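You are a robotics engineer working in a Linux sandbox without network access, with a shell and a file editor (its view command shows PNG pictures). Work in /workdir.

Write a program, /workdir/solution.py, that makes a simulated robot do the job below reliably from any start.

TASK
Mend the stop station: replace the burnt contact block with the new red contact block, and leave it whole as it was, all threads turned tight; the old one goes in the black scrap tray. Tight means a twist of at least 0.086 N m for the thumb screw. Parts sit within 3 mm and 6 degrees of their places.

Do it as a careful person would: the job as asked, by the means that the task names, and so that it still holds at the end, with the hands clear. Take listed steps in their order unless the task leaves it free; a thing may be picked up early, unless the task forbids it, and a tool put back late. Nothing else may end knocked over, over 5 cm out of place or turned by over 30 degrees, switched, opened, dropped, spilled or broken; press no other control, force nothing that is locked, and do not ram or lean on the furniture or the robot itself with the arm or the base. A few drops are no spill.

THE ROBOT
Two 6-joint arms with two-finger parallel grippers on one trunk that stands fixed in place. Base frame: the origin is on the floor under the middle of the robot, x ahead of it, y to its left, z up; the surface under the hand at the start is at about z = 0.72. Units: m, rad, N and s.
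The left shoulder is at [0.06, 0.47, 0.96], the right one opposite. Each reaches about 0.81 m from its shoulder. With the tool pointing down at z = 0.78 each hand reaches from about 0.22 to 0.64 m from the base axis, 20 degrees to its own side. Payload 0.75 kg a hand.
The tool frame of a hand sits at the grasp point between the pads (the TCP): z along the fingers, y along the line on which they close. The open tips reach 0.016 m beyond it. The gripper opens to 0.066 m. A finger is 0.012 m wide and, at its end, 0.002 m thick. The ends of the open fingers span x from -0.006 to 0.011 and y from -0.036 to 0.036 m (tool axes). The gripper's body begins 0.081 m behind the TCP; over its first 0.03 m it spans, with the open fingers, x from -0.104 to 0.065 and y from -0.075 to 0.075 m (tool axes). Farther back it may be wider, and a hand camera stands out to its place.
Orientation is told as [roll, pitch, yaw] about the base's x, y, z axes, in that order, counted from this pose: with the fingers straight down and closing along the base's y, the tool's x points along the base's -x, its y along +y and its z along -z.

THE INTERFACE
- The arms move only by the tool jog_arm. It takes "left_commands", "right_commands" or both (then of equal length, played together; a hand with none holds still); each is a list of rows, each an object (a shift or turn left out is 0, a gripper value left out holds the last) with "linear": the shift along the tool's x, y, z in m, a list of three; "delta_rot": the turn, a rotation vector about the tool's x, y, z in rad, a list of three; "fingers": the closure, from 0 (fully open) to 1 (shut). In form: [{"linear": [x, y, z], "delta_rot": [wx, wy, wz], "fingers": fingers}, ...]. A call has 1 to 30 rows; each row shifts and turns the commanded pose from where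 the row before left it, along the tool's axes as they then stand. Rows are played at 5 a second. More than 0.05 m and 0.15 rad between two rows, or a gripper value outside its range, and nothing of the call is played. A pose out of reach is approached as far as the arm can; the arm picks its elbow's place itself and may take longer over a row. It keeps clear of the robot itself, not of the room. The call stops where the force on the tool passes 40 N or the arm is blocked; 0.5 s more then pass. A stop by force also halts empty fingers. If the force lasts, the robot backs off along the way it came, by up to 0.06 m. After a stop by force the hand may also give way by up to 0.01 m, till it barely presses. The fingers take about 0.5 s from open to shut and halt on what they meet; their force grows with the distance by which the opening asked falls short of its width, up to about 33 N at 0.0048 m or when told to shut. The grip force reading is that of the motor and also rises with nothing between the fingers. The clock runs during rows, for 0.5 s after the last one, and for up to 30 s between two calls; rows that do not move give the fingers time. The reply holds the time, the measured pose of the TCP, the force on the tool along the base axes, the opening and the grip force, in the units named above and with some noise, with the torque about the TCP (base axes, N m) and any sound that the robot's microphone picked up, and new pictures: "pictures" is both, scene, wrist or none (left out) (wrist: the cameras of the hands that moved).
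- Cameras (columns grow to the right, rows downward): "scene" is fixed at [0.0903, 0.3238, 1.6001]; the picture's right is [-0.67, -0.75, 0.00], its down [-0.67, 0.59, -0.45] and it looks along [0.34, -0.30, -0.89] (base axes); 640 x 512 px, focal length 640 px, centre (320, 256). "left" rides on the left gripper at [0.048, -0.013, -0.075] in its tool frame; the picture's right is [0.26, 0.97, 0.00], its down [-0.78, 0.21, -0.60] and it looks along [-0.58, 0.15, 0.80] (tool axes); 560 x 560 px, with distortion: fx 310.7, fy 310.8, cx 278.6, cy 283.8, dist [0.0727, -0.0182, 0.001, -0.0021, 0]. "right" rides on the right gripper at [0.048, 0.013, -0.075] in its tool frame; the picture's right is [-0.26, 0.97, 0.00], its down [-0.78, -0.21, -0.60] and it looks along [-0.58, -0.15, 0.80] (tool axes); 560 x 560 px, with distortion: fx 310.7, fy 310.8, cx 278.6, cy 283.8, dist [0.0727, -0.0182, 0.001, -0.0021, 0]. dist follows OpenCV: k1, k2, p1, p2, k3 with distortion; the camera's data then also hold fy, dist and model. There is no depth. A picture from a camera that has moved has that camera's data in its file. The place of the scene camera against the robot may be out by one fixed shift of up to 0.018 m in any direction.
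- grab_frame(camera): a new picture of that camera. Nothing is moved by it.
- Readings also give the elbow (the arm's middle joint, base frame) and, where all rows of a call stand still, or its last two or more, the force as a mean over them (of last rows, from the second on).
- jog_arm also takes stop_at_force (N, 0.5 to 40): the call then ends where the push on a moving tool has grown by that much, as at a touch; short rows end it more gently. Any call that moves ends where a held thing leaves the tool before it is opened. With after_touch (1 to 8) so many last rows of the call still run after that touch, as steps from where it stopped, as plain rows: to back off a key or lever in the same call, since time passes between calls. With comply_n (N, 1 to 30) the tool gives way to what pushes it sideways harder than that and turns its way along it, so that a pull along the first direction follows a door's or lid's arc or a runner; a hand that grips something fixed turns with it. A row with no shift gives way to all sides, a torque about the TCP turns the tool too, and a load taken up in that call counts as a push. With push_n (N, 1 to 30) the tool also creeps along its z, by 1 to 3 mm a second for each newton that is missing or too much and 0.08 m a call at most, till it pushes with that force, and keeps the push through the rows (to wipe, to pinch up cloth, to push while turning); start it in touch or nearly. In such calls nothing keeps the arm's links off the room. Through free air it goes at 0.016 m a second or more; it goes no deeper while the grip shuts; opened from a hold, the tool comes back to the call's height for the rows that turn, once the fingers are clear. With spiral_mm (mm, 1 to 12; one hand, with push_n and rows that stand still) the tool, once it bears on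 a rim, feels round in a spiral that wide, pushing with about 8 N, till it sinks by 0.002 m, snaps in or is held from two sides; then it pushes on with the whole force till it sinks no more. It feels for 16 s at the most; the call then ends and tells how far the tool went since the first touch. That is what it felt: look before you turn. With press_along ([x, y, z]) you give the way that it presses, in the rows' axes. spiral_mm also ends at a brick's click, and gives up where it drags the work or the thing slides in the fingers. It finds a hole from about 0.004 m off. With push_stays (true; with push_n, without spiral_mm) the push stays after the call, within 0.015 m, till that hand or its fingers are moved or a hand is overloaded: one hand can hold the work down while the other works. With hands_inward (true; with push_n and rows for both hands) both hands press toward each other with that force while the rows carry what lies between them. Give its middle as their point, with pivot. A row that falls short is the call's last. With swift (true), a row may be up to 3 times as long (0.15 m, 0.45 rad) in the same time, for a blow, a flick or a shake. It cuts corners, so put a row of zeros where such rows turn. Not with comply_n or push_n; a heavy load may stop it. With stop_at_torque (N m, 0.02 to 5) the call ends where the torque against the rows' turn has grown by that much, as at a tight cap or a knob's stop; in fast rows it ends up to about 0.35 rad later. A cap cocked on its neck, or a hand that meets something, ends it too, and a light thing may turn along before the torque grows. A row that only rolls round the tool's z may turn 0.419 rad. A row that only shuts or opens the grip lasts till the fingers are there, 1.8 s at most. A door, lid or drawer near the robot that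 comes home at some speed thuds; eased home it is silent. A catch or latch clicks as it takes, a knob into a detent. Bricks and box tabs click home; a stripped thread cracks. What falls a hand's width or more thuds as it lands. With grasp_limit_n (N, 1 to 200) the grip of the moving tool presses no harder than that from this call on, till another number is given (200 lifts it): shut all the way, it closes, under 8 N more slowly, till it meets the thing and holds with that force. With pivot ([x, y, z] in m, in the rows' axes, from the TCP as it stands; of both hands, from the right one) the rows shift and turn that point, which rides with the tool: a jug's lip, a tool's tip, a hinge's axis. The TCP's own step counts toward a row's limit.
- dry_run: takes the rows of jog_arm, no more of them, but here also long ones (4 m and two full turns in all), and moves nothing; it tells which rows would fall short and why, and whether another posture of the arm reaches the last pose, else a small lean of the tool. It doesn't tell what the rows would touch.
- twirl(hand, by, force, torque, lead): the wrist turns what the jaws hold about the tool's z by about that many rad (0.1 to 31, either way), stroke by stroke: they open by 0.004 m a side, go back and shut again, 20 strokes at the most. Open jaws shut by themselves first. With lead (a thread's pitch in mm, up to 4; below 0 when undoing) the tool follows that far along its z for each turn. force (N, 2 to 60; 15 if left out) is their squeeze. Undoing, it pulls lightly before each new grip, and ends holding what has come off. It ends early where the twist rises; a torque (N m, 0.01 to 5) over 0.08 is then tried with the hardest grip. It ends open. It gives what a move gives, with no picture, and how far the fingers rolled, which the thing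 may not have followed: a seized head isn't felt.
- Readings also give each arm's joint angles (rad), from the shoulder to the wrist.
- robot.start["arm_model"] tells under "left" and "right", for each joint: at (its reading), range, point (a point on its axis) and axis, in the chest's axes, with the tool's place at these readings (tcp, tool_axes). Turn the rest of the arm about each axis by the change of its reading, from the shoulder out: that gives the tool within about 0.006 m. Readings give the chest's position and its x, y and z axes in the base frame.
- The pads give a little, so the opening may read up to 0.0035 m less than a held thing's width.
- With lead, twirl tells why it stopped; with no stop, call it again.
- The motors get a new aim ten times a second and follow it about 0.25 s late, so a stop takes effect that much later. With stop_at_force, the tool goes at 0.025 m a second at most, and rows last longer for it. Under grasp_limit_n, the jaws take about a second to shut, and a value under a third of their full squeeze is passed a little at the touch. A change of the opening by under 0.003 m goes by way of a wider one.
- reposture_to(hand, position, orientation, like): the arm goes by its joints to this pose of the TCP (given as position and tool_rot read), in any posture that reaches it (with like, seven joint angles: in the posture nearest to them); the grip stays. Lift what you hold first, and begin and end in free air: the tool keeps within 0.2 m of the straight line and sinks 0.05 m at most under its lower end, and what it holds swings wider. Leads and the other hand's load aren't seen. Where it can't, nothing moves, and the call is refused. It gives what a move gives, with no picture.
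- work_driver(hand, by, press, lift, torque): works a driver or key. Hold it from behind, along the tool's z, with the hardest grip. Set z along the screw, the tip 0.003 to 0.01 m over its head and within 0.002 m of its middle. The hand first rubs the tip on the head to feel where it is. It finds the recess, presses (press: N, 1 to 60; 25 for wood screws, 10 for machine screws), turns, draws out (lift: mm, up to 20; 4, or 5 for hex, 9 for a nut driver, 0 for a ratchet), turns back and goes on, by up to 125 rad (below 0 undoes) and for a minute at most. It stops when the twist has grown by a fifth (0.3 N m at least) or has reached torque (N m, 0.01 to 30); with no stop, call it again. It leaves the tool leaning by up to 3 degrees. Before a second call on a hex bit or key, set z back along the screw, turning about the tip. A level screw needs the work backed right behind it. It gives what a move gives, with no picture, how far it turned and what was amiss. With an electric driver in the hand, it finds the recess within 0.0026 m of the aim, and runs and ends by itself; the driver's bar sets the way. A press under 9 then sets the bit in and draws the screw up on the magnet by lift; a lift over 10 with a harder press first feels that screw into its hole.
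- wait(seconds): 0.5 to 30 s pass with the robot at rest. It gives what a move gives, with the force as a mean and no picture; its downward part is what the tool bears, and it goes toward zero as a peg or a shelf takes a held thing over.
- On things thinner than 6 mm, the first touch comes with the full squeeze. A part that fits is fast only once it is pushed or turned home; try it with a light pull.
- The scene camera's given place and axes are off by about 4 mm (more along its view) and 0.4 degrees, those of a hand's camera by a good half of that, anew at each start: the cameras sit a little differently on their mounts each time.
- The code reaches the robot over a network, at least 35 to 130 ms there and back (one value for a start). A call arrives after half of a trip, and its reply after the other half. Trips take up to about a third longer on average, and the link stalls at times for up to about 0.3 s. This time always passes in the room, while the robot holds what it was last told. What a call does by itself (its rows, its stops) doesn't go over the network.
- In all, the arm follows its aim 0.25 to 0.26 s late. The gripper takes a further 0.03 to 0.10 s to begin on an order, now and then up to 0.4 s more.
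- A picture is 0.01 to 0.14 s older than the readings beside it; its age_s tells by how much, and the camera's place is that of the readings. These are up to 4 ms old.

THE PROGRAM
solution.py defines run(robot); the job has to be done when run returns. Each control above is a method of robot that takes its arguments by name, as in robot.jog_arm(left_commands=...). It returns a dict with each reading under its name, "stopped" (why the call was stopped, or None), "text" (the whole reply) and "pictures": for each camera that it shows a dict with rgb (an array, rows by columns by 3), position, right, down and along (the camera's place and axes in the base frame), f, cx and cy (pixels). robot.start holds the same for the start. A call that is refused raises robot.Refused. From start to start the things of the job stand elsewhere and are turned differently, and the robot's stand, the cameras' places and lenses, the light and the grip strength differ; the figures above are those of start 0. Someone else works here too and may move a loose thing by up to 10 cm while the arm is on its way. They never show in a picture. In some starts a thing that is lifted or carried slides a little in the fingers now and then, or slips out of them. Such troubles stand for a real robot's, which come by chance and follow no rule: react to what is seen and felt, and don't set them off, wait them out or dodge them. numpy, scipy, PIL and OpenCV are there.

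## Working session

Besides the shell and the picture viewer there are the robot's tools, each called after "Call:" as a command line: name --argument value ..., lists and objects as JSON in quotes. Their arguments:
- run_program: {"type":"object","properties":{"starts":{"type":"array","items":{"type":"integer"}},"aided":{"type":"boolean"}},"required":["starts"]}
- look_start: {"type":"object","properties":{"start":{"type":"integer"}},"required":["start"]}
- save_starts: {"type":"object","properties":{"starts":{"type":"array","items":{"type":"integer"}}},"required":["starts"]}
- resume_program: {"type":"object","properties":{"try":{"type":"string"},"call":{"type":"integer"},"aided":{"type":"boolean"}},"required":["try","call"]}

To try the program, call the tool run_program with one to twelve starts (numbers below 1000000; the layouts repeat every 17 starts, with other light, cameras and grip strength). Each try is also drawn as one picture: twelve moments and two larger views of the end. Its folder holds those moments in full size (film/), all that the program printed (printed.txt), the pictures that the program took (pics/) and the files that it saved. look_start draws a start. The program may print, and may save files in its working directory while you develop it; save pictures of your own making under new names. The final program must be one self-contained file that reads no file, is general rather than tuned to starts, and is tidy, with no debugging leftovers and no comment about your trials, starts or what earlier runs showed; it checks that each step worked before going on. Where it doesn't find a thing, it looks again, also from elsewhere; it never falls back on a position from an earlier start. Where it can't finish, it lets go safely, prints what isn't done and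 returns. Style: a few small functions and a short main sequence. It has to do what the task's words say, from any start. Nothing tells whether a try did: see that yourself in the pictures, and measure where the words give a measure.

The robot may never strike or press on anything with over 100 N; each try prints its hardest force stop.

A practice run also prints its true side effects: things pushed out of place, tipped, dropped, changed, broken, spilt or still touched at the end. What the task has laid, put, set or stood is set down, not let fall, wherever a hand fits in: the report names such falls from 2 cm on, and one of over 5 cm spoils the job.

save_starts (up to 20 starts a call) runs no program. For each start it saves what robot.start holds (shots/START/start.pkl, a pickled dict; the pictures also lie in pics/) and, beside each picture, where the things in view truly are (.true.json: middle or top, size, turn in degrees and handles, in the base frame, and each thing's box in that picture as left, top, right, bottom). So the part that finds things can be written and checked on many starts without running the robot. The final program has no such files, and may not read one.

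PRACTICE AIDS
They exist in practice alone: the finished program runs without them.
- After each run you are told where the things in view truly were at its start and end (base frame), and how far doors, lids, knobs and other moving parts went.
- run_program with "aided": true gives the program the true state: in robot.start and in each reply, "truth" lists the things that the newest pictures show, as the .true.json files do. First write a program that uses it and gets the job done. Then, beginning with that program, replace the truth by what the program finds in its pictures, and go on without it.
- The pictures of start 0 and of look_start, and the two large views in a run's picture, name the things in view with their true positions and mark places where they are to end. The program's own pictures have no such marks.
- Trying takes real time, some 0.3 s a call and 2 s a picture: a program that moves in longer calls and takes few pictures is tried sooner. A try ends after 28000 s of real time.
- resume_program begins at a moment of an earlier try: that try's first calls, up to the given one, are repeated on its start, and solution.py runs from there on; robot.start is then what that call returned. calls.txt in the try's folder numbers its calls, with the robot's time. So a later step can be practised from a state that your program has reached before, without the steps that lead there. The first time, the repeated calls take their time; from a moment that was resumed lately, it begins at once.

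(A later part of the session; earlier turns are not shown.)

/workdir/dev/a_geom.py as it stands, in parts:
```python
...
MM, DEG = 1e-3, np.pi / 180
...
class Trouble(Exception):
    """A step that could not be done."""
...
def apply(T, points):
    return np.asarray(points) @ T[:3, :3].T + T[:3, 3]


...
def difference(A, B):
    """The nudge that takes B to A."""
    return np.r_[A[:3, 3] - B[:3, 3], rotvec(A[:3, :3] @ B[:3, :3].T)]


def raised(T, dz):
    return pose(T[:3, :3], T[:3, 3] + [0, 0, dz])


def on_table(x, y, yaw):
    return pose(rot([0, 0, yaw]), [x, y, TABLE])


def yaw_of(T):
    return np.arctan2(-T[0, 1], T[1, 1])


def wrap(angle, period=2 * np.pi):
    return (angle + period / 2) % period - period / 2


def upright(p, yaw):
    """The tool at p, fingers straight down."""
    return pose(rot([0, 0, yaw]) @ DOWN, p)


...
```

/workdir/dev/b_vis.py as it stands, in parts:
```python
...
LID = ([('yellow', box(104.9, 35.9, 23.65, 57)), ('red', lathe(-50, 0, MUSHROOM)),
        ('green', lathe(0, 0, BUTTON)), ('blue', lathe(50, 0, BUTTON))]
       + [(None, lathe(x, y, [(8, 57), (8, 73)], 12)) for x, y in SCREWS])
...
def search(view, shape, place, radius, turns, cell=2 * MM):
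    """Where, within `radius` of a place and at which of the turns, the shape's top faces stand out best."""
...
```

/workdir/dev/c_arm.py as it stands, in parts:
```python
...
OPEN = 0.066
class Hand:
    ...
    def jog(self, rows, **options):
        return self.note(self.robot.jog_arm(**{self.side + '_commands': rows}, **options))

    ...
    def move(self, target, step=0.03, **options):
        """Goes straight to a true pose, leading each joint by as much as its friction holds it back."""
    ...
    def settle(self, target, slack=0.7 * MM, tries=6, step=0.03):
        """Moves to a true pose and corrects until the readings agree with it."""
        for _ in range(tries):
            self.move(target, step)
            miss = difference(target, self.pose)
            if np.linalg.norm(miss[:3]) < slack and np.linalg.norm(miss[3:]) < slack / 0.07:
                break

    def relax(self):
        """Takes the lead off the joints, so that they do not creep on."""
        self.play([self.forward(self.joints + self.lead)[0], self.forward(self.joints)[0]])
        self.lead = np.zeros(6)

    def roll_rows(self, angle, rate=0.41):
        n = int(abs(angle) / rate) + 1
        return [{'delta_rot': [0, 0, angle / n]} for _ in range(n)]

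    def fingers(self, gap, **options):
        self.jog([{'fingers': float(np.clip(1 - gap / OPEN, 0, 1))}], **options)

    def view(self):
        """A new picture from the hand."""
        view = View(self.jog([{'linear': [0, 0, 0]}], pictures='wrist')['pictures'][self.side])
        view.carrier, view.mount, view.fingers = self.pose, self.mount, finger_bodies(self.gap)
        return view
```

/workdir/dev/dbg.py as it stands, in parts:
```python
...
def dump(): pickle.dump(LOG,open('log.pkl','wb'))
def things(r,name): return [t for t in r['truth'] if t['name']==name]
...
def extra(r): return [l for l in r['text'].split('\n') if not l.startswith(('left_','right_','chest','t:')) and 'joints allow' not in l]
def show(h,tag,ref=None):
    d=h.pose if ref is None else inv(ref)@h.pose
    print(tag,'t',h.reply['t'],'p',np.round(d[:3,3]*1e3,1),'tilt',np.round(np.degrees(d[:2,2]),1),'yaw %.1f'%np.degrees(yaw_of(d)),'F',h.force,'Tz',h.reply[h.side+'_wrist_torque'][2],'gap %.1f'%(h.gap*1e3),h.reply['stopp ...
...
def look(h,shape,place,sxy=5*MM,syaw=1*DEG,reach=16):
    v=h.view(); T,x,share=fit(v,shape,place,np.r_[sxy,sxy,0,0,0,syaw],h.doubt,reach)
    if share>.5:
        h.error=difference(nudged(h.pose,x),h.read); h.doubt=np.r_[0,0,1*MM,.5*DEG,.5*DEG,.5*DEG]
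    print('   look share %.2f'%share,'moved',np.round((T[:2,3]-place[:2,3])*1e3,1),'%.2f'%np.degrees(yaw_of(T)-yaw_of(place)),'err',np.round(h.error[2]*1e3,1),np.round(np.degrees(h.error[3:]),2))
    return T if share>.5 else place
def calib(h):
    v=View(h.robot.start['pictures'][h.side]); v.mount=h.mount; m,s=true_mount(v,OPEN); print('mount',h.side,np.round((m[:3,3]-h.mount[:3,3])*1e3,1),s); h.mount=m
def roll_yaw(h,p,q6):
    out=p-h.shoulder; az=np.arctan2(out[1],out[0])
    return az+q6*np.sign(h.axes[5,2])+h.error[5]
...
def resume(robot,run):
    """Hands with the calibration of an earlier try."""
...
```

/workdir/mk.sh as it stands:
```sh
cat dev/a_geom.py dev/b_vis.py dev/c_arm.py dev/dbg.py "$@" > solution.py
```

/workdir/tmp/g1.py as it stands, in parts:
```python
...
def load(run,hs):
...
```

```bash
cd /workdir && cat > dev/e15.py <<'E'
def screw_truth(r,p):
    ts=[t for t in r.get('truth',[]) if t['name']=='thumb screw']
    ts=[t for t in ts if np.linalg.norm(np.array(t['centre'][:2])-p[:2])<.015]
    l=things(r,'stop station lid')
    return ([(t['centre'],t['yaw'],t.get('tilt')) for t in ts],[(t['centre'],t['yaw']) for t in l])
def run(robot):
  try:
    L,R=resume(robot,'019_start0'); h=L
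    S=on_table(.3575,.175,-113*DEG); S=look(L,LID,S)
    x,y=-95,26
    at=lambda z: upright(apply(S,np.array([x,y,z])*MM),a0)
    a0=roll_yaw(h,apply(S,[x*MM,y*MM,0]),2.6*np.sign(h.axes[5,2]))
    h.move(at(120)); h.fingers(0.025)
    h.settle(at(100),1.5*MM); S=look(h,LID,S); print(screw_truth(h.reply,at(0)[:3,3]))
    for k in range(11):
        z=79+max(0,5-.66*k)
        if k==0 or np.linalg.norm(difference(at(z),h.pose)[:3])>1.2*MM: h.settle(at(z),step=.007); h.relax()
        h.jog([{'fingers':1}]+h.roll_rows(5.2)+[{'linear':[0,0,0]}]*2,grasp_limit_n=10,pictures='wrist'); show(h,'end',S); print('      ',screw_truth(h.reply,at(0)[:3,3]))
        h.jog([{'fingers':1-.025/OPEN}]+h.roll_rows(-5.2))
        if k%3==0: S=look(h,LID,S)
    h.move(at(115)); S=look(h,LID,S); print(screw_truth(h.reply,at(0)[:3,3]))
  finally: dump()
E
sh mk.sh dev/e15.py
```

```text
(no output)
```

Call:
resume_program --try "019_start0" --call 551 --aided true

```text
start 0: the program ran to its end; ended at 947 s after 64 calls; force stops 0; side effects: none; picture: runs/020_start0/film.png
truly, at the start (base frame, m): stop station base middle [0.372, 0.187, 0.741], turned -113.0 degrees; stop station lid middle [0.368, 0.179, 0.764], turned -113.0 degrees; red contact block middle [0.361, -0.006, 0.735], turned -170.0 degrees; red button head middle [0.387, 0.225, 0.789], turned -113.0 degrees; green button head middle [0.368, 0.179, 0.784], turned -113.0 degrees; blue button head middle [0.349, 0.133, 0.784], turned -113.0 degrees; thumb screw middle [0.381, 0.277, 0.762], turned -113.0 degrees; thumb screw middle [0.429, 0.257, 0.762], turned -113.0 degrees; thumb screw middle [0.308, 0.101, 0.762], turned -113.0 degrees; thumb screw middle [0.356, 0.081, 0.762],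 turned -113.0 degrees; black scrap tray top [0.459, -0.04, 0.724], turned -104.0 degrees; screw stand middle [0.42, 0.345, 0.744], turned -90.0 degrees; circuit board middle [0.58, 0.28, 0.729], turned -86.0 degrees; small white cup middle [0.58, 0.5, 0.759], turned -90.0 degrees; battery pack middle [0.62, 0.4, 0.731], turned -80.0 degrees; hex key middle [0.655, 0.24, 0.722], turned -85.0 degrees
truly, at the end (base frame, m): stop station base middle [0.358, 0.185, 0.741], turned -112.0 degrees; stop station lid middle [0.355, 0.176, 0.764], turned -112.0 degrees; red button head middle [0.374, 0.223, 0.789], turned -112.0 degrees; green button head middle [0.355, 0.176, 0.784], turned -112.0 degrees; blue button head middle [0.336, 0.13, 0.784], turned -112.0 degrees; thumb screw middle [0.367, 0.274, 0.767], turned 36.0 degrees; thumb screw middle [0.415, 0.255, 0.762], turned 19.0 degrees; thumb screw middle [0.295, 0.099, 0.767], turned 44.0 degrees; thumb screw middle [0.343, 0.079, 0.767], turned 40.0 degrees; burnt contact block middle [0.457, -0.039, 0.739], turned -141.0 degrees; black scrap tray top [0.46, -0.041, 0.724], turned -104.0 degrees; screw stand middle [0.42, 0.345, 0.744], turned -90.0 degrees; circuit board middle [0.58, 0.28, 0.729], turned -86.0 degrees; test button middle [0.592, 0.11, 0.772], slid to -0.0 (shut 0.0, open 0.004); hex key middle [0.655, 0.24, 0.722], turned -85.0 degrees; battery pack middle [0.62, 0.4, 0.731], turned -80.0 degrees
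truly, parts that move: test button slides from 0 (shut) to 4 (open) mm: -0 at the start, -0 to -0 on the way, -0 at the end; flash button slides from 0 (shut) to 4 (open) mm: -0 at the start, -0 to -0 on the way, -0 at the end; tester lid turns from 0 (shut) to 100 (open) degrees: -0 at the start, -0 to -0 on the way, -0 at the end
[ 1.5 -0.5] 0.21 err 0.3 [ 2.2  -0.52 -0.14]
([([0.418, 0.252, 0.767], 44.0, 0)], [([0.356, 0.175, 0.764], -113.0)])
end t 836.7 p [-94.3  24.6  83.6] tilt [-0.4 -0.4] yaw -67.6 F [-4.1  1.1  0. ] Tz 0.04 gap 14.8  
       ([([0.417, 0.253, 0.766], 106.0, 0)], [([0.356, 0.175, 0.764], -113.0)])
   look share 0.99 moved [-0.2  0. ] 0.17 err 0.1 [ 2.07 -0.5  -0.18]
end t 846.2 p [-94.5  25.6  83.3] tilt [-0.3 -0.2] yaw -67.7 F [ 2.3 -0.3 -0.2] Tz 0.09 gap 15.2  
       ([([0.417, 0.253, 0.766], 169.0, 0)], [([0.356, 0.175, 0.764], -113.0)])
end t 855.8 p [-95.4  25.8  82.9] tilt [ 0.1 -0.1] yaw -66.2 F [ 1.6 -1.  -0.4] Tz 0.06 gap 15.3  
       ([([0.417, 0.253, 0.765], -128.0, 0)], [([0.356, 0.175, 0.764], -113.0)])
end t 865.8 p [-95.   23.1  81.5] tilt [ 0.1 -0.7] yaw -66.8 F [-3.7  1.9 -0.7] Tz -0.06 gap 15.1  
       ([([0.416, 0.254, 0.764], -65.0, 0)], [([0.355, 0.176, 0.764], -112.0)])
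   look share 1.00 moved [-1.3  0.9] 0.58 err 0.1 [ 2.09 -0.54 -0.3 ]
end t 875.1 p [-94.6  25.6  81.5] tilt [ 0.3 -0.7] yaw -67.6 F [-0.7  0.   0.1] Tz -0.02 gap 15.0  
       ([([0.415, 0.254, 0.764], -2.0, 0)], [([0.355, 0.176, 0.764], -112.0)])
end t 887.9 p [-94.9  25.7  80.8] tilt [ 0.1 -0. ] yaw -68.5 F [ 1.4 -1.6 -0.2] Tz -0.03 gap 15.2  
       ([([0.415, 0.254, 0.763], 60.0, 0)], [([0.354, 0.176, 0.764], -112.0)])
end t 899.3 p [-95.3  26.7  80.2] tilt [0.1 0.1] yaw -67.3 F [-3.7  2.   0.4] Tz 0.09 gap 15.2  
       ([([0.415, 0.254, 0.762], 124.0, 0)], [([0.355, 0.176, 0.764], -112.0)])
   look share 1.00 moved [0. 0.] -0.06 err 0.1 [ 2.05 -0.53 -0.28]
end t 914.0 p [-95.3  26.3  80.1] tilt [-0.  -0.1] yaw -67.6 F [-1.5  0.5  0.6] Tz 0.11 gap 15.3  
       ([([0.415, 0.254, 0.762], 25.0, 0)], [([0.355, 0.176, 0.764], -112.0)])
end t 924.6 p [-95.4  26.2  79.7] tilt [ 0.1 -0. ] yaw -67.2 F [-3.4  0.1 -0.1] Tz 0.06 gap 14.9  
       ([([0.415, 0.254, 0.762], 21.0, 0)], [([0.355, 0.176, 0.764], -112.0)])
end t 932.8 p [-96.1  27.1  79.8] tilt [-0.   0.2] yaw -67.4 F [ 2.2 -2.3  2. ] Tz 0.03 gap 15.0  
       ([([0.415, 0.255, 0.762], 20.0, 0)], [([0.355, 0.176, 0.764], -112.0)])
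   look share 1.00 moved [-0.1  0.6] 0.02 err 0.3 [ 2.05 -0.53 -0.28]
end t 942.0 p [-95.   26.4  79.9] tilt [0.1 0. ] yaw -67.4 F [-0.9  1.4  0.6] Tz 0.09 gap 14.9  
       ([([0.415, 0.255, 0.762], 19.0, 0)], [([0.355, 0.176, 0.764], -112.0)])
   look share 0.94 moved [-0.1 -0.2] -0.13 err 0.4 [ 2.1  -0.61 -0.25]
([([0.415, 0.255, 0.762], 19.0, 0)], [([0.355, 0.176, 0.764], -112.0)])
```

```bash
cd /workdir && tail -1 runs/020_start0/calls.txt && sed -n '1,/^def run/p' dev/e15.py | head -n -1 >> dev/dbg.py && cat > dev/e16.py <<'E'
def run(robot):
  try:
    L,R=resume(robot,'020_start0'); h=L
    S=on_table(.355,.176,-112*DEG); S=look(L,LID,S)
    x,y=-95,26
    at=lambda z: upright(apply(S,np.array([x,y,z])*MM),a0)
    a0=roll_yaw(h,apply(S,[x*MM,y*MM,0]),1.0*np.sign(h.axes[5,2]))
    h.settle(at(100),1.5*MM); S=look(h,LID,S); print(screw_truth(h.reply,at(0)[:3,3]))
    for grip,thrs in ((10,(.04,.07,.1,.14)),(15,(.1,.14,.2)),(22,(.14,.2,.27)),(200,(.2,.27,.35,.5))):
      for thr in thrs:
        h.settle(at(79),step=.007); h.relax()
        h.jog([{'fingers':1}],grasp_limit_n=grip); y0=yaw_of(h.read); gf=h.reply['left_gripper_force']
        h.jog(h.roll_rows(1.2,.06),stop_at_torque=thr,pictures='wrist'); print(grip,gf,thr,'turned %.0f'%np.degrees(wrap(y0-yaw_of(h.read))),'Tz',h.reply['left_wrist_torque'][2],h.reply['stopped'],extra(h.reply),screw_truth(h.reply,at(0)[:3,3]))
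        h.fingers(.025); h.lead=np.zeros(6)
        h.move(at(82)); S=look(h,LID,S)
    h.move(at(115)); S=look(h,LID,S); print(screw_truth(h.reply,at(0)[:3,3]))
  finally: dump()
E
sh mk.sh dev/e16.py
```

```text
615 947.3 s jog_arm
```

Call:
resume_program --try "020_start0" --call 615 --aided true

```text
start 0: the program crashed; ended at 958 s after 8 calls; force stops 1, the hardest at 41 N; side effects: station stop is still touched; picture: runs/021_start0/film.png
truly, at the start (base frame, m): stop station base middle [0.372, 0.187, 0.741], turned -113.0 degrees; stop station lid middle [0.368, 0.179, 0.764], turned -113.0 degrees; red contact block middle [0.361, -0.006, 0.735], turned -170.0 degrees; red button head middle [0.387, 0.225, 0.789], turned -113.0 degrees; green button head middle [0.368, 0.179, 0.784], turned -113.0 degrees; blue button head middle [0.349, 0.133, 0.784], turned -113.0 degrees; thumb screw middle [0.381, 0.277, 0.762], turned -113.0 degrees; thumb screw middle [0.429, 0.257, 0.762], turned -113.0 degrees; thumb screw middle [0.308, 0.101, 0.762], turned -113.0 degrees; thumb screw middle [0.356, 0.081, 0.762], turned -113.0 degrees; black scrap tray top [0.459, -0.04, 0.724], turned -104.0 degrees; screw stand middle [0.42, 0.345, 0.744], turned -90.0 degrees; circuit board middle [0.58, 0.28, 0.729], turned -86.0 degrees; small white cup middle [0.58, 0.5, 0.759], turned -90.0 degrees; battery pack middle [0.62, 0.4, 0.731], turned -80.0 degrees; hex key middle [0.655, 0.24, 0.722], turned -85.0 degrees
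truly, at the end (base frame, m): stop station base middle [0.453, 0.188, 0.741], turned -64.0 degrees; stop station lid middle [0.457, 0.179, 0.764], turned -63.0 degrees; red button head middle [0.435, 0.225, 0.79], turned -81.0 degrees; green button head middle [0.457, 0.179, 0.784], turned -63.0 degrees; blue button head middle [0.48, 0.135, 0.784], turned -63.0 degrees; thumb screw middle [0.392, 0.253, 0.767], turned 47.0 degrees; thumb screw middle [0.438, 0.276, 0.762], turned 68.0 degrees; thumb screw middle [0.476, 0.083, 0.767], turned 92.0 degrees; thumb screw middle [0.523, 0.106, 0.767], turned 88.0 degrees; burnt contact block middle [0.457, -0.039, 0.739], turned -141.0 degrees; black scrap tray top [0.46, -0.041, 0.724], turned -104.0 degrees; screw stand middle [0.42, 0.345, 0.744], turned -90.0 degrees; circuit board middle [0.58, 0.28, 0.729], turned -86.0 degrees; test button middle [0.592, 0.11, 0.772], slid to -0.0 (shut 0.0, open 0.004); hex key middle [0.655, 0.24, 0.722], turned -85.0 degrees; battery pack middle [0.62, 0.4, 0.731], turned -80.0 degrees
truly, parts that move: test button slides from 0 (shut) to 4 (open) mm: -0 at the start, -0 to -0 on the way, -0 at the end; flash button slides from 0 (shut) to 4 (open) mm: -0 at the start, -0 to -0 on the way, -0 at the end
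   look share 0.00 moved [0. 0.] 0.00 err 0.3 [ 2.05 -0.53 -0.28]
   look share 0.00 moved [0. 0.] 0.00 err 0.3 [ 2.05 -0.53 -0.28]
([], [([0.457, 0.18, 0.764], -63.0)])
Traceback (most recent call last):
  File "solution.py", line 526, in run
    h.settle(at(79),step=.007); h.relax()
    ~~~~~~~~^^^^^^^^^^^^^^^^^^
  File "solution.py", line 422, in settle
    self.move(target, step)
    ~~~~~~~~~^^^^^^^^^^^^^^
  File "solution.py", line 417, in move
    raise Trouble(f'the {self.side} hand was stopped: {self.reply["stopped"]}')
<run_path>.Trouble: the left hand was stopped: stopped in row 3 (left hand): the force on the tool passed its limit at 41 N (the readings are from after the stop); the commanded pose is now the measured one
```

View /workdir/runs/021_start0/film.png

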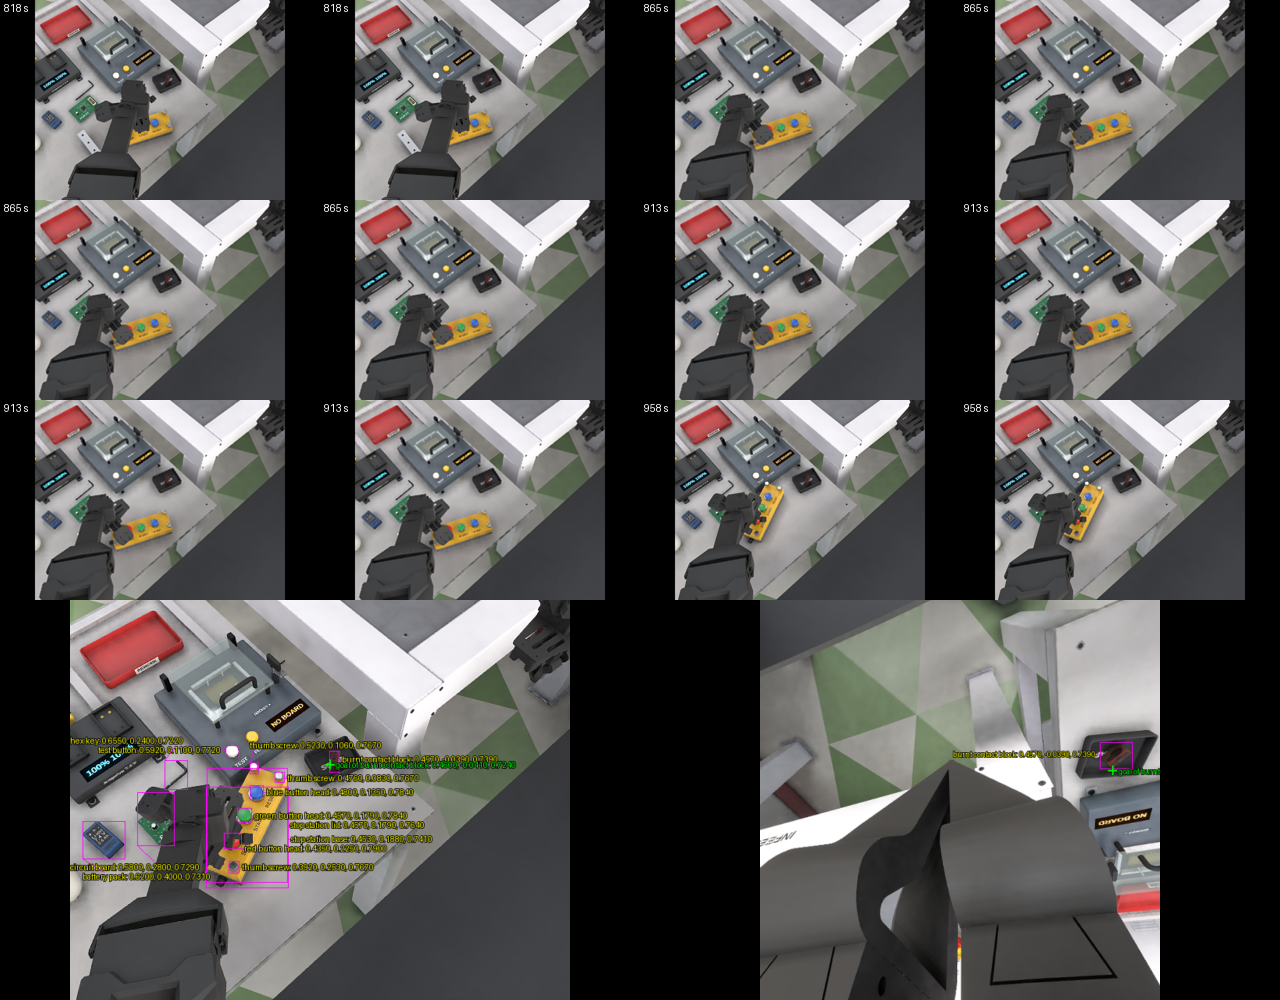

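```bash
cd /workdir && ls runs/021_start0 runs/021_start0/pics | tail -30; tail -12 runs/021_start0/calls.txt; sed -n '548,560p' runs/021_start0/calls.txt; sed -n '548,560p' runs/020_start0/calls.txt
```

```text
runs/021_start0:
calls.txt
film
film.png
log.pkl
pics
printed.txt
solution.py

runs/021_start0/pics:
675_left.json
675_left.png
676_left.json
676_left.png
681_left.json
681_left.png
612 940.3 s jog_arm
613 944.3 s jog_arm
614 945.3 s jog_arm
615 946.1 s jog_arm
616 947.5 s jog_arm
617 951.9 s jog_arm
618 952.6 s jog_arm
619 953.4 s jog_arm
620 954.2 s jog_arm
621 955.0 s jog_arm
622 956.7 s jog_arm
623 957.6 s jog_arm
548 816.3 s jog_arm
549 817.2 s jog_arm
550 818.4 s jog_arm
551 819.2 s jog_arm
552 821.2 s jog_arm
553 823.5 s jog_arm
554 824.5 s jog_arm
555 825.2 s jog_arm
556 826.0 s jog_arm
557 826.8 s jog_arm
558 827.6 s jog_arm
559 828.3 s jog_arm
560 829.9 s jog_arm
548 816.3 s jog_arm
549 817.2 s jog_arm
550 818.4 s jog_arm
551 819.2 s jog_arm
552 821.2 s jog_arm
553 823.5 s jog_arm
554 824.5 s jog_arm
555 825.2 s jog_arm
556 826.0 s jog_arm
557 826.8 s jog_arm
558 827.6 s jog_arm
559 828.4 s jog_arm
560 830.0 s jog_arm
```

```bash
cd /workdir && cat dev/mont.py; python - <<'E'
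from PIL import Image
import glob
fs=sorted(glob.glob('runs/020_start0/pics/*left.png'))[-2:]+sorted(glob.glob('runs/021_start0/pics/*left.png'))
print(fs)
W=Image.new('RGB',(560*3,1120))
for i,f in enumerate(fs): W.paste(Image.open(f),(560*(i%3),560*(i//3)))
W.resize((1260,840)).save('tmp/m.png')
E
ls runs/021_start0/film
```

```text
import sys, cv2, numpy as np
# usage: mont.py out ncols scale files...
out,n,sc=sys.argv[1],int(sys.argv[2]),float(sys.argv[3])
ims=[]
for f in sys.argv[4:]:
    im=cv2.imread(f); im=cv2.resize(im,None,fx=sc,fy=sc,interpolation=cv2.INTER_AREA if sc<1 else cv2.INTER_CUBIC)
    cv2.putText(im,f.split('/')[-1][:-4],(4,16),0,0.5,(0,255,255),1); ims.append(im)
h=max(i.shape[0] for i in ims); w=max(i.shape[1] for i in ims)
ims=[cv2.copyMakeBorder(i,0,h-i.shape[0],0,w-i.shape[1],0) for i in ims]
while len(ims)%n: ims.append(ims[0]*0)
cv2.imwrite(out,np.vstack([np.hstack(ims[i:i+n]) for i in range(0,len(ims),n)]))
['runs/020_start0/pics/671_left.png', 'runs/020_start0/pics/674_left.png', 'runs/021_start0/pics/675_left.png', 'runs/021_start0/pics/676_left.png', 'runs/021_start0/pics/681_left.png']
00_818s.png
01_818s.png
02_865s.png
03_865s.png
04_865s.png
05_865s.png
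06_913s.png
07_913s.png
08_913s.png
09_913s.png
10_958s.png
11_958s.png
```

View /workdir/tmp/m.png

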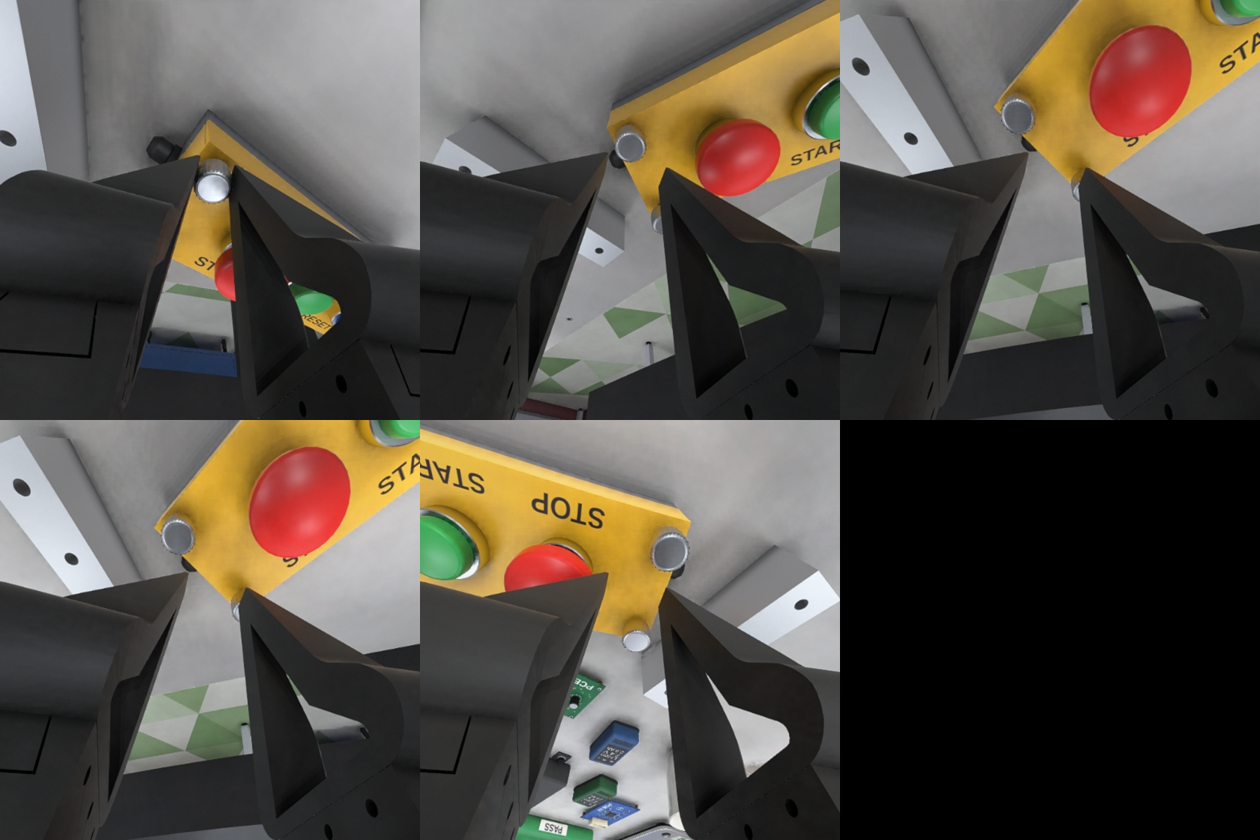

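```bash
cd /workdir && sed -n '588,600p' runs/020_start0/calls.txt; python - <<'E'
import re
s=open('dev/dbg.py').read()
s=s.replace("    return T if share>.5 else place\n","    if share<=.5: raise Trouble('look failed')\n    return T\n")
open('dev/dbg.py','w').write(s)
s=open('dev/e16.py').read()
s=s.replace("S=on_table(.355,.176,-112*DEG); S=look(L,LID,S)","S=on_table(.355,.176,-112*DEG); S=search(L.view(),LID,S,.02,np.arange(-10,11,2)*DEG)[0]; S=look(L,LID,S)")
s=s.replace("((10,(.04,.07,.1,.14)),","((10,(.03,.03,.04,.05,.07,.1,.14)),")
s=s.replace("h.settle(at(100),1.5*MM)","h.move(raised(h.pose,.02)); h.settle(at(100),1.5*MM)")
open('dev/e16.py','w').write(s)
E
sh mk.sh dev/e16.py
```

```text
588 892.5 s jog_arm
589 893.3 s jog_arm
590 894.1 s jog_arm
591 894.9 s jog_arm
592 899.3 s jog_arm
593 902.9 s jog_arm
594 903.7 s jog_arm
595 904.5 s jog_arm
596 905.4 s jog_arm
597 906.1 s jog_arm
598 906.9 s jog_arm
599 907.7 s jog_arm
600 908.5 s jog_arm
```

Call:
resume_program --try "020_start0" --call 594 --aided true

```text
start 0: the program crashed; ended at 906 s after 2 calls; force stops 0; side effects: none; picture: runs/022_start0/film.png
truly, at the start (base frame, m): stop station base middle [0.372, 0.187, 0.741], turned -113.0 degrees; stop station lid middle [0.368, 0.179, 0.764], turned -113.0 degrees; red contact block middle [0.361, -0.006, 0.735], turned -170.0 degrees; red button head middle [0.387, 0.225, 0.789], turned -113.0 degrees; green button head middle [0.368, 0.179, 0.784], turned -113.0 degrees; blue button head middle [0.349, 0.133, 0.784], turned -113.0 degrees; thumb screw middle [0.381, 0.277, 0.762], turned -113.0 degrees; thumb screw middle [0.429, 0.257, 0.762], turned -113.0 degrees; thumb screw middle [0.308, 0.101, 0.762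], turned -113.0 degrees; thumb screw middle [0.356, 0.081, 0.762], turned -113.0 degrees; black scrap tray top [0.459, -0.04, 0.724], turned -104.0 degrees; screw stand middle [0.42, 0.345, 0.744], turned -90.0 degrees; circuit board middle [0.58, 0.28, 0.729], turned -86.0 degrees; small white cup middle [0.58, 0.5, 0.759], turned -90.0 degrees; battery pack middle [0.62, 0.4, 0.731], turned -80.0 degrees; hex key middle [0.655, 0.24, 0.722], turned -85.0 degrees
truly, at the end (base frame, m): stop station base middle [0.359, 0.184, 0.741], turned -113.0 degrees; stop station lid middle [0.355, 0.176, 0.764], turned -113.0 degrees; red button head middle [0.374, 0.222, 0.789], turned -113.0 degrees; green button head middle [0.355, 0.176, 0.784], turned -113.0 degrees; blue button head middle [0.336, 0.13, 0.784], turned -113.0 degrees; thumb screw middle [0.368, 0.274, 0.767], turned 36.0 degrees; thumb screw middle [0.416, 0.254, 0.762], turned 125.0 degrees; thumb screw middle [0.295, 0.098, 0.767], turned 43.0 degrees; thumb screw middle [0.343, 0.078, 0.767], turned 39.0 degrees; burnt contact block middle [0.457, -0.039, 0.739], turned -141.0 degrees; black scrap tray top [0.46, -0.041, 0.724], turned -104.0 degrees; screw stand middle [0.42, 0.345, 0.744], turned -90.0 degrees; circuit board middle [0.58, 0.28, 0.729], turned -86.0 degrees; test button middle [0.592, 0.11, 0.772], slid to -0.0 (shut 0.0, open 0.004); hex key middle [0.655, 0.24, 0.722], turned -85.0 degrees; battery pack middle [0.62, 0.4, 0.731], turned -80.0 degrees
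truly, parts that move: test button slides from 0 (shut) to 4 (open) mm: -0 at the start, -0 to -0 on the way, -0 at the end; flash button slides from 0 (shut) to 4 (open) mm: -0 at the start, -0 to -0 on the way, -0 at the end
   look share 0.39 moved [-6.1  1.4] 1.42 err 0.1 [ 2.09 -0.54 -0.3 ]
Traceback (most recent call last):
  File "solution.py", line 520, in run
    S=on_table(.355,.176,-112*DEG); S=search(L.view(),LID,S,.02,np.arange(-10,11,2)*DEG)[0]; S=look(L,LID,S)
                                                                                               ~~~~^^^^^^^^^
  File "solution.py", line 471, in look
    if share<=.5: raise Trouble('look failed')
                  ^^^^^^^^^^^^^^^^^^^^^^^^^^^^
<run_path>.Trouble: look failed
```

```bash
cd /workdir && sed -i 's/S=search(L.view(),LID,S,.02,np.arange(-10,11,2)\*DEG)\[0\]; //; s/on_table(.355,.176,-112\*DEG)/on_table(.355,.176,-113*DEG)/' dev/e16.py && sh mk.sh dev/e16.py
```

```text
(no output)
```

Call:
resume_program --try "020_start0" --call 594 --aided true

```text
start 0: the program ran to its end; ended at 1192 s after 171 calls; force stops 0; side effects: none; picture: runs/023_start0/film.png
truly, at the start (base frame, m): stop station base middle [0.372, 0.187, 0.741], turned -113.0 degrees; stop station lid middle [0.368, 0.179, 0.764], turned -113.0 degrees; red contact block middle [0.361, -0.006, 0.735], turned -170.0 degrees; red button head middle [0.387, 0.225, 0.789], turned -113.0 degrees; green button head middle [0.368, 0.179, 0.784], turned -113.0 degrees; blue button head middle [0.349, 0.133, 0.784], turned -113.0 degrees; thumb screw middle [0.381, 0.277, 0.762], turned -113.0 degrees; thumb screw middle [0.429, 0.257, 0.762], turned -113.0 degrees; thumb screw middle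 [0.308, 0.101, 0.762], turned -113.0 degrees; thumb screw middle [0.356, 0.081, 0.762], turned -113.0 degrees; black scrap tray top [0.459, -0.04, 0.724], turned -104.0 degrees; screw stand middle [0.42, 0.345, 0.744], turned -90.0 degrees; circuit board middle [0.58, 0.28, 0.729], turned -86.0 degrees; small white cup middle [0.58, 0.5, 0.759], turned -90.0 degrees; battery pack middle [0.62, 0.4, 0.731], turned -80.0 degrees; hex key middle [0.655, 0.24, 0.722], turned -85.0 degrees
truly, at the end (base frame, m): stop station base middle [0.357, 0.187, 0.741], turned -111.0 degrees; stop station lid middle [0.354, 0.179, 0.764], turned -111.0 degrees; red button head middle [0.372, 0.225, 0.789], turned -111.0 degrees; green button head middle [0.354, 0.179, 0.784], turned -111.0 degrees; blue button head middle [0.335, 0.132, 0.784], turned -111.0 degrees; thumb screw middle [0.365, 0.277, 0.767], turned 37.0 degrees; thumb screw middle [0.413, 0.258, 0.762], turned -2.0 degrees; thumb screw middle [0.295, 0.1, 0.767], turned 45.0 degrees; thumb screw middle [0.344, 0.081, 0.767], turned 40.0 degrees; burnt contact block middle [0.457, -0.039, 0.739], turned -141.0 degrees; black scrap tray top [0.46, -0.041, 0.724], turned -104.0 degrees; screw stand middle [0.42, 0.345, 0.744], turned -90.0 degrees; circuit board middle [0.58, 0.28, 0.729], turned -86.0 degrees; test button middle [0.592, 0.11, 0.772], slid to -0.0 (shut 0.0, open 0.004); hex key middle [0.655, 0.24, 0.722], turned -85.0 degrees; battery pack middle [0.62, 0.4, 0.731], turned -80.0 degrees
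truly, parts that move: test button slides from 0 (shut) to 4 (open) mm: -0 at the start, -0 to -0 on the way, -0 at the end; flash button slides from 0 (shut) to 4 (open) mm: -0 at the start, -0 to -0 on the way, -0 at the end
d; the commanded pose is now the measured one'] ([([0.415, 0.255, 0.762], 28.0, 0)], [([0.355, 0.177, 0.764], -112.0)])
   look share 1.00 moved [ 0.  -0.1] 0.12 err 0.4 [ 1.94 -0.67 -0.5 ]
10 8.7 0.1 turned 68 Tz 0.11 None [] ([([0.415, 0.255, 0.762], 26.0, 0)], [([0.354, 0.177, 0.764], -112.0)])
   look share 1.00 moved [-0.3  0.4] -0.03 err 0.2 [ 1.94 -0.64 -0.48]
10 8.3 0.14 turned 68 Tz 0.14 None [] ([([0.414, 0.256, 0.762], 24.0, 0)], [([0.354, 0.177, 0.764], -112.0)])
   look share 1.00 moved [-0.3  0.2] 0.26 err 0.3 [ 1.96 -0.7  -0.54]
15 12.6 0.1 turned 68 Tz 0.13 None [] ([([0.414, 0.256, 0.762], 21.0, 0)], [([0.354, 0.177, 0.764], -112.0)])
   look share 1.00 moved [-0.3  0.5] -0.01 err -0.2 [ 1.98 -0.65 -0.53]
15 12.8 0.14 turned 68 Tz 0.09 None [] ([([0.413, 0.256, 0.762], 19.0, 0)], [([0.354, 0.178, 0.764], -112.0)])
   look share 1.00 moved [-0.5  0.6] 0.37 err 0.0 [ 1.93 -0.66 -0.61]
15 13.1 0.2 turned 68 Tz 0.23 None [] ([([0.413, 0.257, 0.762], 18.0, 0)], [([0.354, 0.178, 0.764], -111.0)])
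   look share 1.00 moved [ 0.1 -0. ] -0.04 err -0.0 [ 1.95 -0.65 -0.6 ]
22 19.4 0.14 turned 68 Tz 0.08 None [] ([([0.413, 0.257, 0.762], 15.0, 0)], [([0.353, 0.178, 0.764], -111.0)])
   look share 1.00 moved [0.  0.2] 0.01 err 0.2 [ 1.9  -0.64 -0.6 ]
22 19.7 0.2 turned 68 Tz 0.19 None [] ([([0.413, 0.257, 0.762], 12.0, 0)], [([0.353, 0.178, 0.764], -111.0)])
   look share 1.00 moved [-0.3  0. ] 0.01 err 0.3 [ 1.97 -0.65 -0.6 ]
22 19.3 0.27 turned 68 Tz 0.13 None [] ([([0.412, 0.258, 0.762], 10.0, 0)], [([0.353, 0.179, 0.764], -111.0)])
   look share 1.00 moved [-0.6  0.8] 0.27 err 0.2 [ 2.05 -0.65 -0.66]
200 32.7 0.2 turned 67 Tz 0.23 None [] ([([0.413, 0.258, 0.762], 6.0, 0)], [([0.353, 0.178, 0.764], -111.0)])
   look share 1.00 moved [ 0.8 -0.3] -0.15 err 0.1 [ 1.99 -0.64 -0.63]
200 33.0 0.27 turned 67 Tz 0.18 None [] ([([0.412, 0.258, 0.762], 3.0, 0)], [([0.353, 0.179, 0.764], -111.0)])
   look share 1.00 moved [-0.1  0.2] 0.03 err 0.3 [ 1.9  -0.61 -0.64]
200 33.1 0.35 turned 67 Tz 0.2 None [] ([([0.413, 0.258, 0.762], 0.0, 0)], [([0.353, 0.179, 0.764], -111.0)])
   look share 1.00 moved [-0.1 -0.2] -0.06 err 0.3 [ 1.94 -0.65 -0.62]
200 33.1 0.5 turned 67 Tz 0.3 None [] ([([0.413, 0.258, 0.762], -2.0, 0)], [([0.354, 0.179, 0.764], -111.0)])
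   look share 1.00 moved [0.6 0. ] -0.08 err 0.2 [ 1.95 -0.64 -0.61]
   look share 1.00 moved [-0.5  0. ] -0.17 err 0.2 [ 2.08 -0.7  -0.56]
([([0.413, 0.258, 0.762], -2.0, 0)], [([0.354, 0.179, 0.764], -111.0)])
```

```bash
cd /workdir && grep -v look runs/023_start0/printed.txt | cut -c1-420 | head -8; cat runs/023_start0/calls.txt | sed -n '594,640p' | tr '\n' ';'
```

```text
([([0.416, 0.254, 0.762], 125.0, 0)], [([0.355, 0.176, 0.764], -113.0)])
10 8.7 0.03 turned 68 Tz -0.04 None [] ([([0.416, 0.254, 0.762], 58.0, 0)], [([0.355, 0.176, 0.764], -112.0)])
10 8.8 0.03 turned 21 Tz -0.15 stopped in row 8 (left hand): the torque grew by the amount asked; the commanded pose is now the measured one ['stopped in row 8 (left hand): the torque grew by the amount asked; the commanded pose is now the measured one'] ([([0.416, 0.254, 0.762], 39.0, 0)], [([0.355, 0.176, 0.764], -112.0)])
10 9.2 0.04 turned 68 Tz 0.16 None [] ([([0.415, 0.255, 0.762], 29.0, 0)], [([0.355, 0.176, 0.764], -112.0)])
10 8.7 0.05 turned 11 Tz -0.12 stopped in row 6 (left hand): the torque grew by the amount asked; the commanded pose is now the measured one ['stopped in row 6 (left hand): the torque grew by the amount asked; the commanded pose is now the measured one'] ([([0.415, 0.255, 0.762], 29.0, 0)], [([0.355, 0.176, 0.764], -112.0)])
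10 9.1 0.07 turned 15 Tz -0.13 stopped in row 6 (left hand): the torque grew by the amount asked; the commanded pose is now the measured one ['stopped in row 6 (left hand): the torque grew by the amount asked; the commanded pose is now the measured one'] ([([0.415, 0.255, 0.762], 28.0, 0)], [([0.355, 0.177, 0.764], -112.0)])
10 8.7 0.1 turned 68 Tz 0.11 None [] ([([0.415, 0.255, 0.762], 26.0, 0)], [([0.354, 0.177, 0.764], -112.0)])
10 8.3 0.14 turned 68 Tz 0.14 None [] ([([0.414, 0.256, 0.762], 24.0, 0)], [([0.354, 0.177, 0.764], -112.0)])
594 902.8 s jog_arm;595 903.7 s jog_arm;596 904.6 s jog_arm;597 907.8 s jog_arm;598 908.6 s jog_arm;599 909.4 s jog_arm;600 910.1 s jog_arm;601 911.7 s jog_arm;602 912.6 s jog_arm;603 913.6 s jog_arm;604 914.4 s jog_arm;605 915.2 s jog_arm;606 916.0 s jog_arm;607 917.6 s jog_arm;608 927.2 s jog_arm;609 928.2 s jog_arm;610 930.9 s jog_arm;611 931.6 s jog_arm;612 932.7 s jog_arm;613 933.5 s jog_arm;614 934.3 s jog_arm;615 935.1 s jog_arm;616 936.7 s jog_arm;617 939.7 s jog_arm;618 940.7 s jog_arm;619 941.9 s jog_arm;620 942.7 s jog_arm;621 943.6 s jog_arm;622 944.4 s jog_arm;623 946.4 s jog_arm;624 954.4 s jog_arm;625 955.2 s jog_arm;626 957.8 s jog_arm;627 958.6 s jog_arm;628 959.7 s jog_arm;629 960.5 s jog_arm;630 961.3 s jog_arm;631 962.9 s jog_arm;632 964.9 s jog_arm;633 965.9 s jog_arm;634 966.8 s jog_arm;635 967.6 s jog_arm;636 968.8 s jog_arm;637 969.5 s jog_arm;638 971.1 s jog_arm;639 974.0 s jog_arm;640 975.0 s jog_arm;
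```

```bash
cd /workdir && python - <<'E'
import pickle,numpy as np
L=pickle.load(open('runs/023_start0/log.pkl','rb'))
L=[l['reply'] for l in L if l['side']=='left']
for a,b in zip(L,L[1:]):
    d=b['left_joint angles'][6]-a['left_joint angles'][6]
    if b['left_finger_gap']<.02 and abs(d)>.1: print(b['t'],'d %.3f lag %.3f'%(d,1.2-abs(d)),'Tz before',a['left_wrist_torque'][2],'after',b['left_wrist_torque'][2],b['left_gripper_force'],b['left_finger_gap'])
print(L[5]['text'])
E
```

```text
927.2 d -1.186 lag 0.014 Tz before -0.05 after -0.04 9.0 0.0151
939.7 d -0.358 lag 0.842 Tz before -0.03 after -0.15 8.5 0.0151
954.4 d -1.181 lag 0.019 Tz before 0.04 after 0.16 9.1 0.0153
964.9 d -0.195 lag 1.005 Tz before -0.02 after -0.12 9.9 0.0152
974.0 d -0.260 lag 0.940 Tz before -0.06 after -0.13 8.4 0.0149
991.2 d -1.185 lag 0.015 Tz before -0.02 after 0.11 8.5 0.0151
1010.8 d -1.185 lag 0.015 Tz before 0.07 after 0.14 9.5 0.015
1029.6 d -1.183 lag 0.017 Tz before 0.06 after 0.13 12.6 0.0153
1045.5 d -1.185 lag 0.015 Tz before 0.06 after 0.09 12.9 0.0151
1063.9 d -1.181 lag 0.019 Tz before 0.11 after 0.23 12.9 0.015
1083.2 d -1.173 lag 0.027 Tz before -0.04 after 0.08 20.4 0.015
1100.5 d -1.185 lag 0.015 Tz before -0.07 after 0.19 20.7 0.0146
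1117.5 d -1.187 lag 0.013 Tz before -0.02 after 0.13 19.2 0.0146
1137.1 d -1.176 lag 0.024 Tz before 0.06 after 0.23 32.7 0.0145
1154.2 d -1.169 lag 0.031 Tz before -0.04 after 0.18 32.5 0.0148
1172.0 d -1.166 lag 0.034 Tz before 0.1 after 0.2 33.4 0.0143
1186.1 d -1.165 lag 0.035 Tz before -0.04 after 0.3 32.9 0.0142
t: 908.6
left_position: [0.4183, 0.2526, 0.8225]
left_tool_rot: [-0.039, 0.017, 0.453]
left_ft_force: [-0.3, 0.2, 2.7]
left_wrist_torque: [0.06, -0.07, -0.03]
left_finger_gap: 0.0253
left_gripper_force: 0.0
left_joint angles: [0.529, 0.429, 0.0, 1.81, 0.049, 0.881, 0.949]
left_elbow: [0.2154, 0.3811, 1.2082]
right_position: [0.2474, -0.2551, 1.0237]
right_tool_rot: [-0.022, 0.033, -0.039]
right_ft_force: [0.3, 0.5, 0.3]
right_wrist_torque: [0.0, 0.0, -0.03]
right_finger_gap: 0.0
right_gripper_force: 25.8
right_joint angles: [0.845, -0.209, 0.0, 1.922, 0.012, 1.468, 0.881]
right_elbow: [0.0574, -0.4733, 1.2648]
left joints allow a turn about the tool's z of: [4.014, -2.094]
chest position: [0.0, -0.0002, 0.9602]
chest axes: [[1.0, 0.0, 0.0], [0.0, 1.0, 0.0], [0.0, 0.0, 1.0]]
```

```bash
cd /workdir && grep -n twirl dev/e*.py | cut -c1-260; grep -l twirl runs/*/calls.txt; for d in $(grep -l twirl runs/*/calls.txt); do echo $d; grep -B1 twirl $d | head -12 | tr '\n' ';'; cut -c1-330 $(dirname $d)/printed.txt | tail -32; done
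```

```text
dev/e4.py:16:        r=L.note(robot.twirl(hand='left',by=-6.28,force=15,lead=-0.7)); show(L,'twirl',S)
runs/007_start0/calls.txt
runs/007_start0/calls.txt
48 53.5 s jog_arm;49 127.0 s twirl;50 127.8 s jog_arm;51 199.4 s twirl;52 200.2 s jog_arm;53 209.7 s twirl;54 210.6 s jog_arm;55 212.8 s twirl;      red contact block [0.361, -0.006, 0.735] -170.0 tilt 0
      thumb screw [0.381, 0.276, 0.762] 58.0 tilt 0
      thumb screw [0.429, 0.256, 0.762] -113.0 tilt 0
      thumb screw [0.307, 0.101, 0.762] -113.0 tilt 0
      thumb screw [0.355, 0.081, 0.762] -113.0 tilt 0
twirl t 199.4 p [-94.5 -22.   73.3] tilt [ 1.2 -0.1] yaw -110.0 F [0.9 0.9 1.9] Tz -0.09 gap 66.1  ['fingers rolled: -0.768', 'strokes: 3']
   look share 1.00 moved [0.9 0.1] -0.55 err 0.1 [ 2.24 -0.02 -0.33]
      stop station base [0.373, 0.187, 0.741] -113.0 tilt 0
      stop station lid [0.369, 0.179, 0.764] -113.0 tilt 0
      red contact block [0.361, -0.006, 0.735] -170.0 tilt 0
      thumb screw [0.383, 0.276, 0.762] 100.0 tilt 0
      thumb screw [0.431, 0.256, 0.762] -113.0 tilt 0
      thumb screw [0.308, 0.102, 0.762] -113.0 tilt 0
      thumb screw [0.355, 0.081, 0.762] -113.0 tilt 0
twirl t 209.7 p [-96.5 -23.7  73.1] tilt [ 1.2 -0.5] yaw -107.6 F [0.4 1.5 4. ] Tz 0.17 gap 20.9 the jaws are shut, and hold nothing ['fingers rolled: 0.0', 'strokes: 0', 'stopped: the jaws are shut, and hold nothing']
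   look share 1.00 moved [-0.3 -1.1] -0.12 err 0.2 [ 2.27 -0.08 -0.29]
      stop station base [0.372, 0.186, 0.741] -113.0 tilt 0
      stop station lid [0.369, 0.178, 0.764] -113.0 tilt 0
      red contact block [0.361, -0.006, 0.735] -170.0 tilt 0
      thumb screw [0.383, 0.275, 0.762] 98.0 tilt 0
      thumb screw [0.43, 0.255, 0.762] -113.0 tilt 0
      thumb screw [0.307, 0.101, 0.762] -113.0 tilt 0
      thumb screw [0.355, 0.08, 0.762] -113.0 tilt 0
twirl t 212.8 p [-97.7 -25.   73.2] tilt [ 0.7 -0.7] yaw -106.9 F [-4.   3.8  4.5] Tz 0.2 gap 20.3 the jaws are shut, and hold nothing ['fingers rolled: 0.0', 'strokes: 0', 'stopped: the jaws are shut, and hold nothing']
   look share 1.00 moved [ 0.1 -0.2] 0.03 err 0.1 [ 2.3   0.02 -0.3 ]
      stop station base [0.372, 0.186, 0.741] -114.0 tilt 0
      stop station lid [0.369, 0.178, 0.764] -114.0 tilt 0
      red contact block [0.361, -0.006, 0.735] -170.0 tilt 0
      thumb screw [0.383, 0.275, 0.762] 90.0 tilt 0
      thumb screw [0.431, 0.255, 0.762] -113.0 tilt 0
      thumb screw [0.307, 0.101, 0.762] -113.0 tilt 0
      thumb screw [0.355, 0.08, 0.762] -113.0 tilt 0
```

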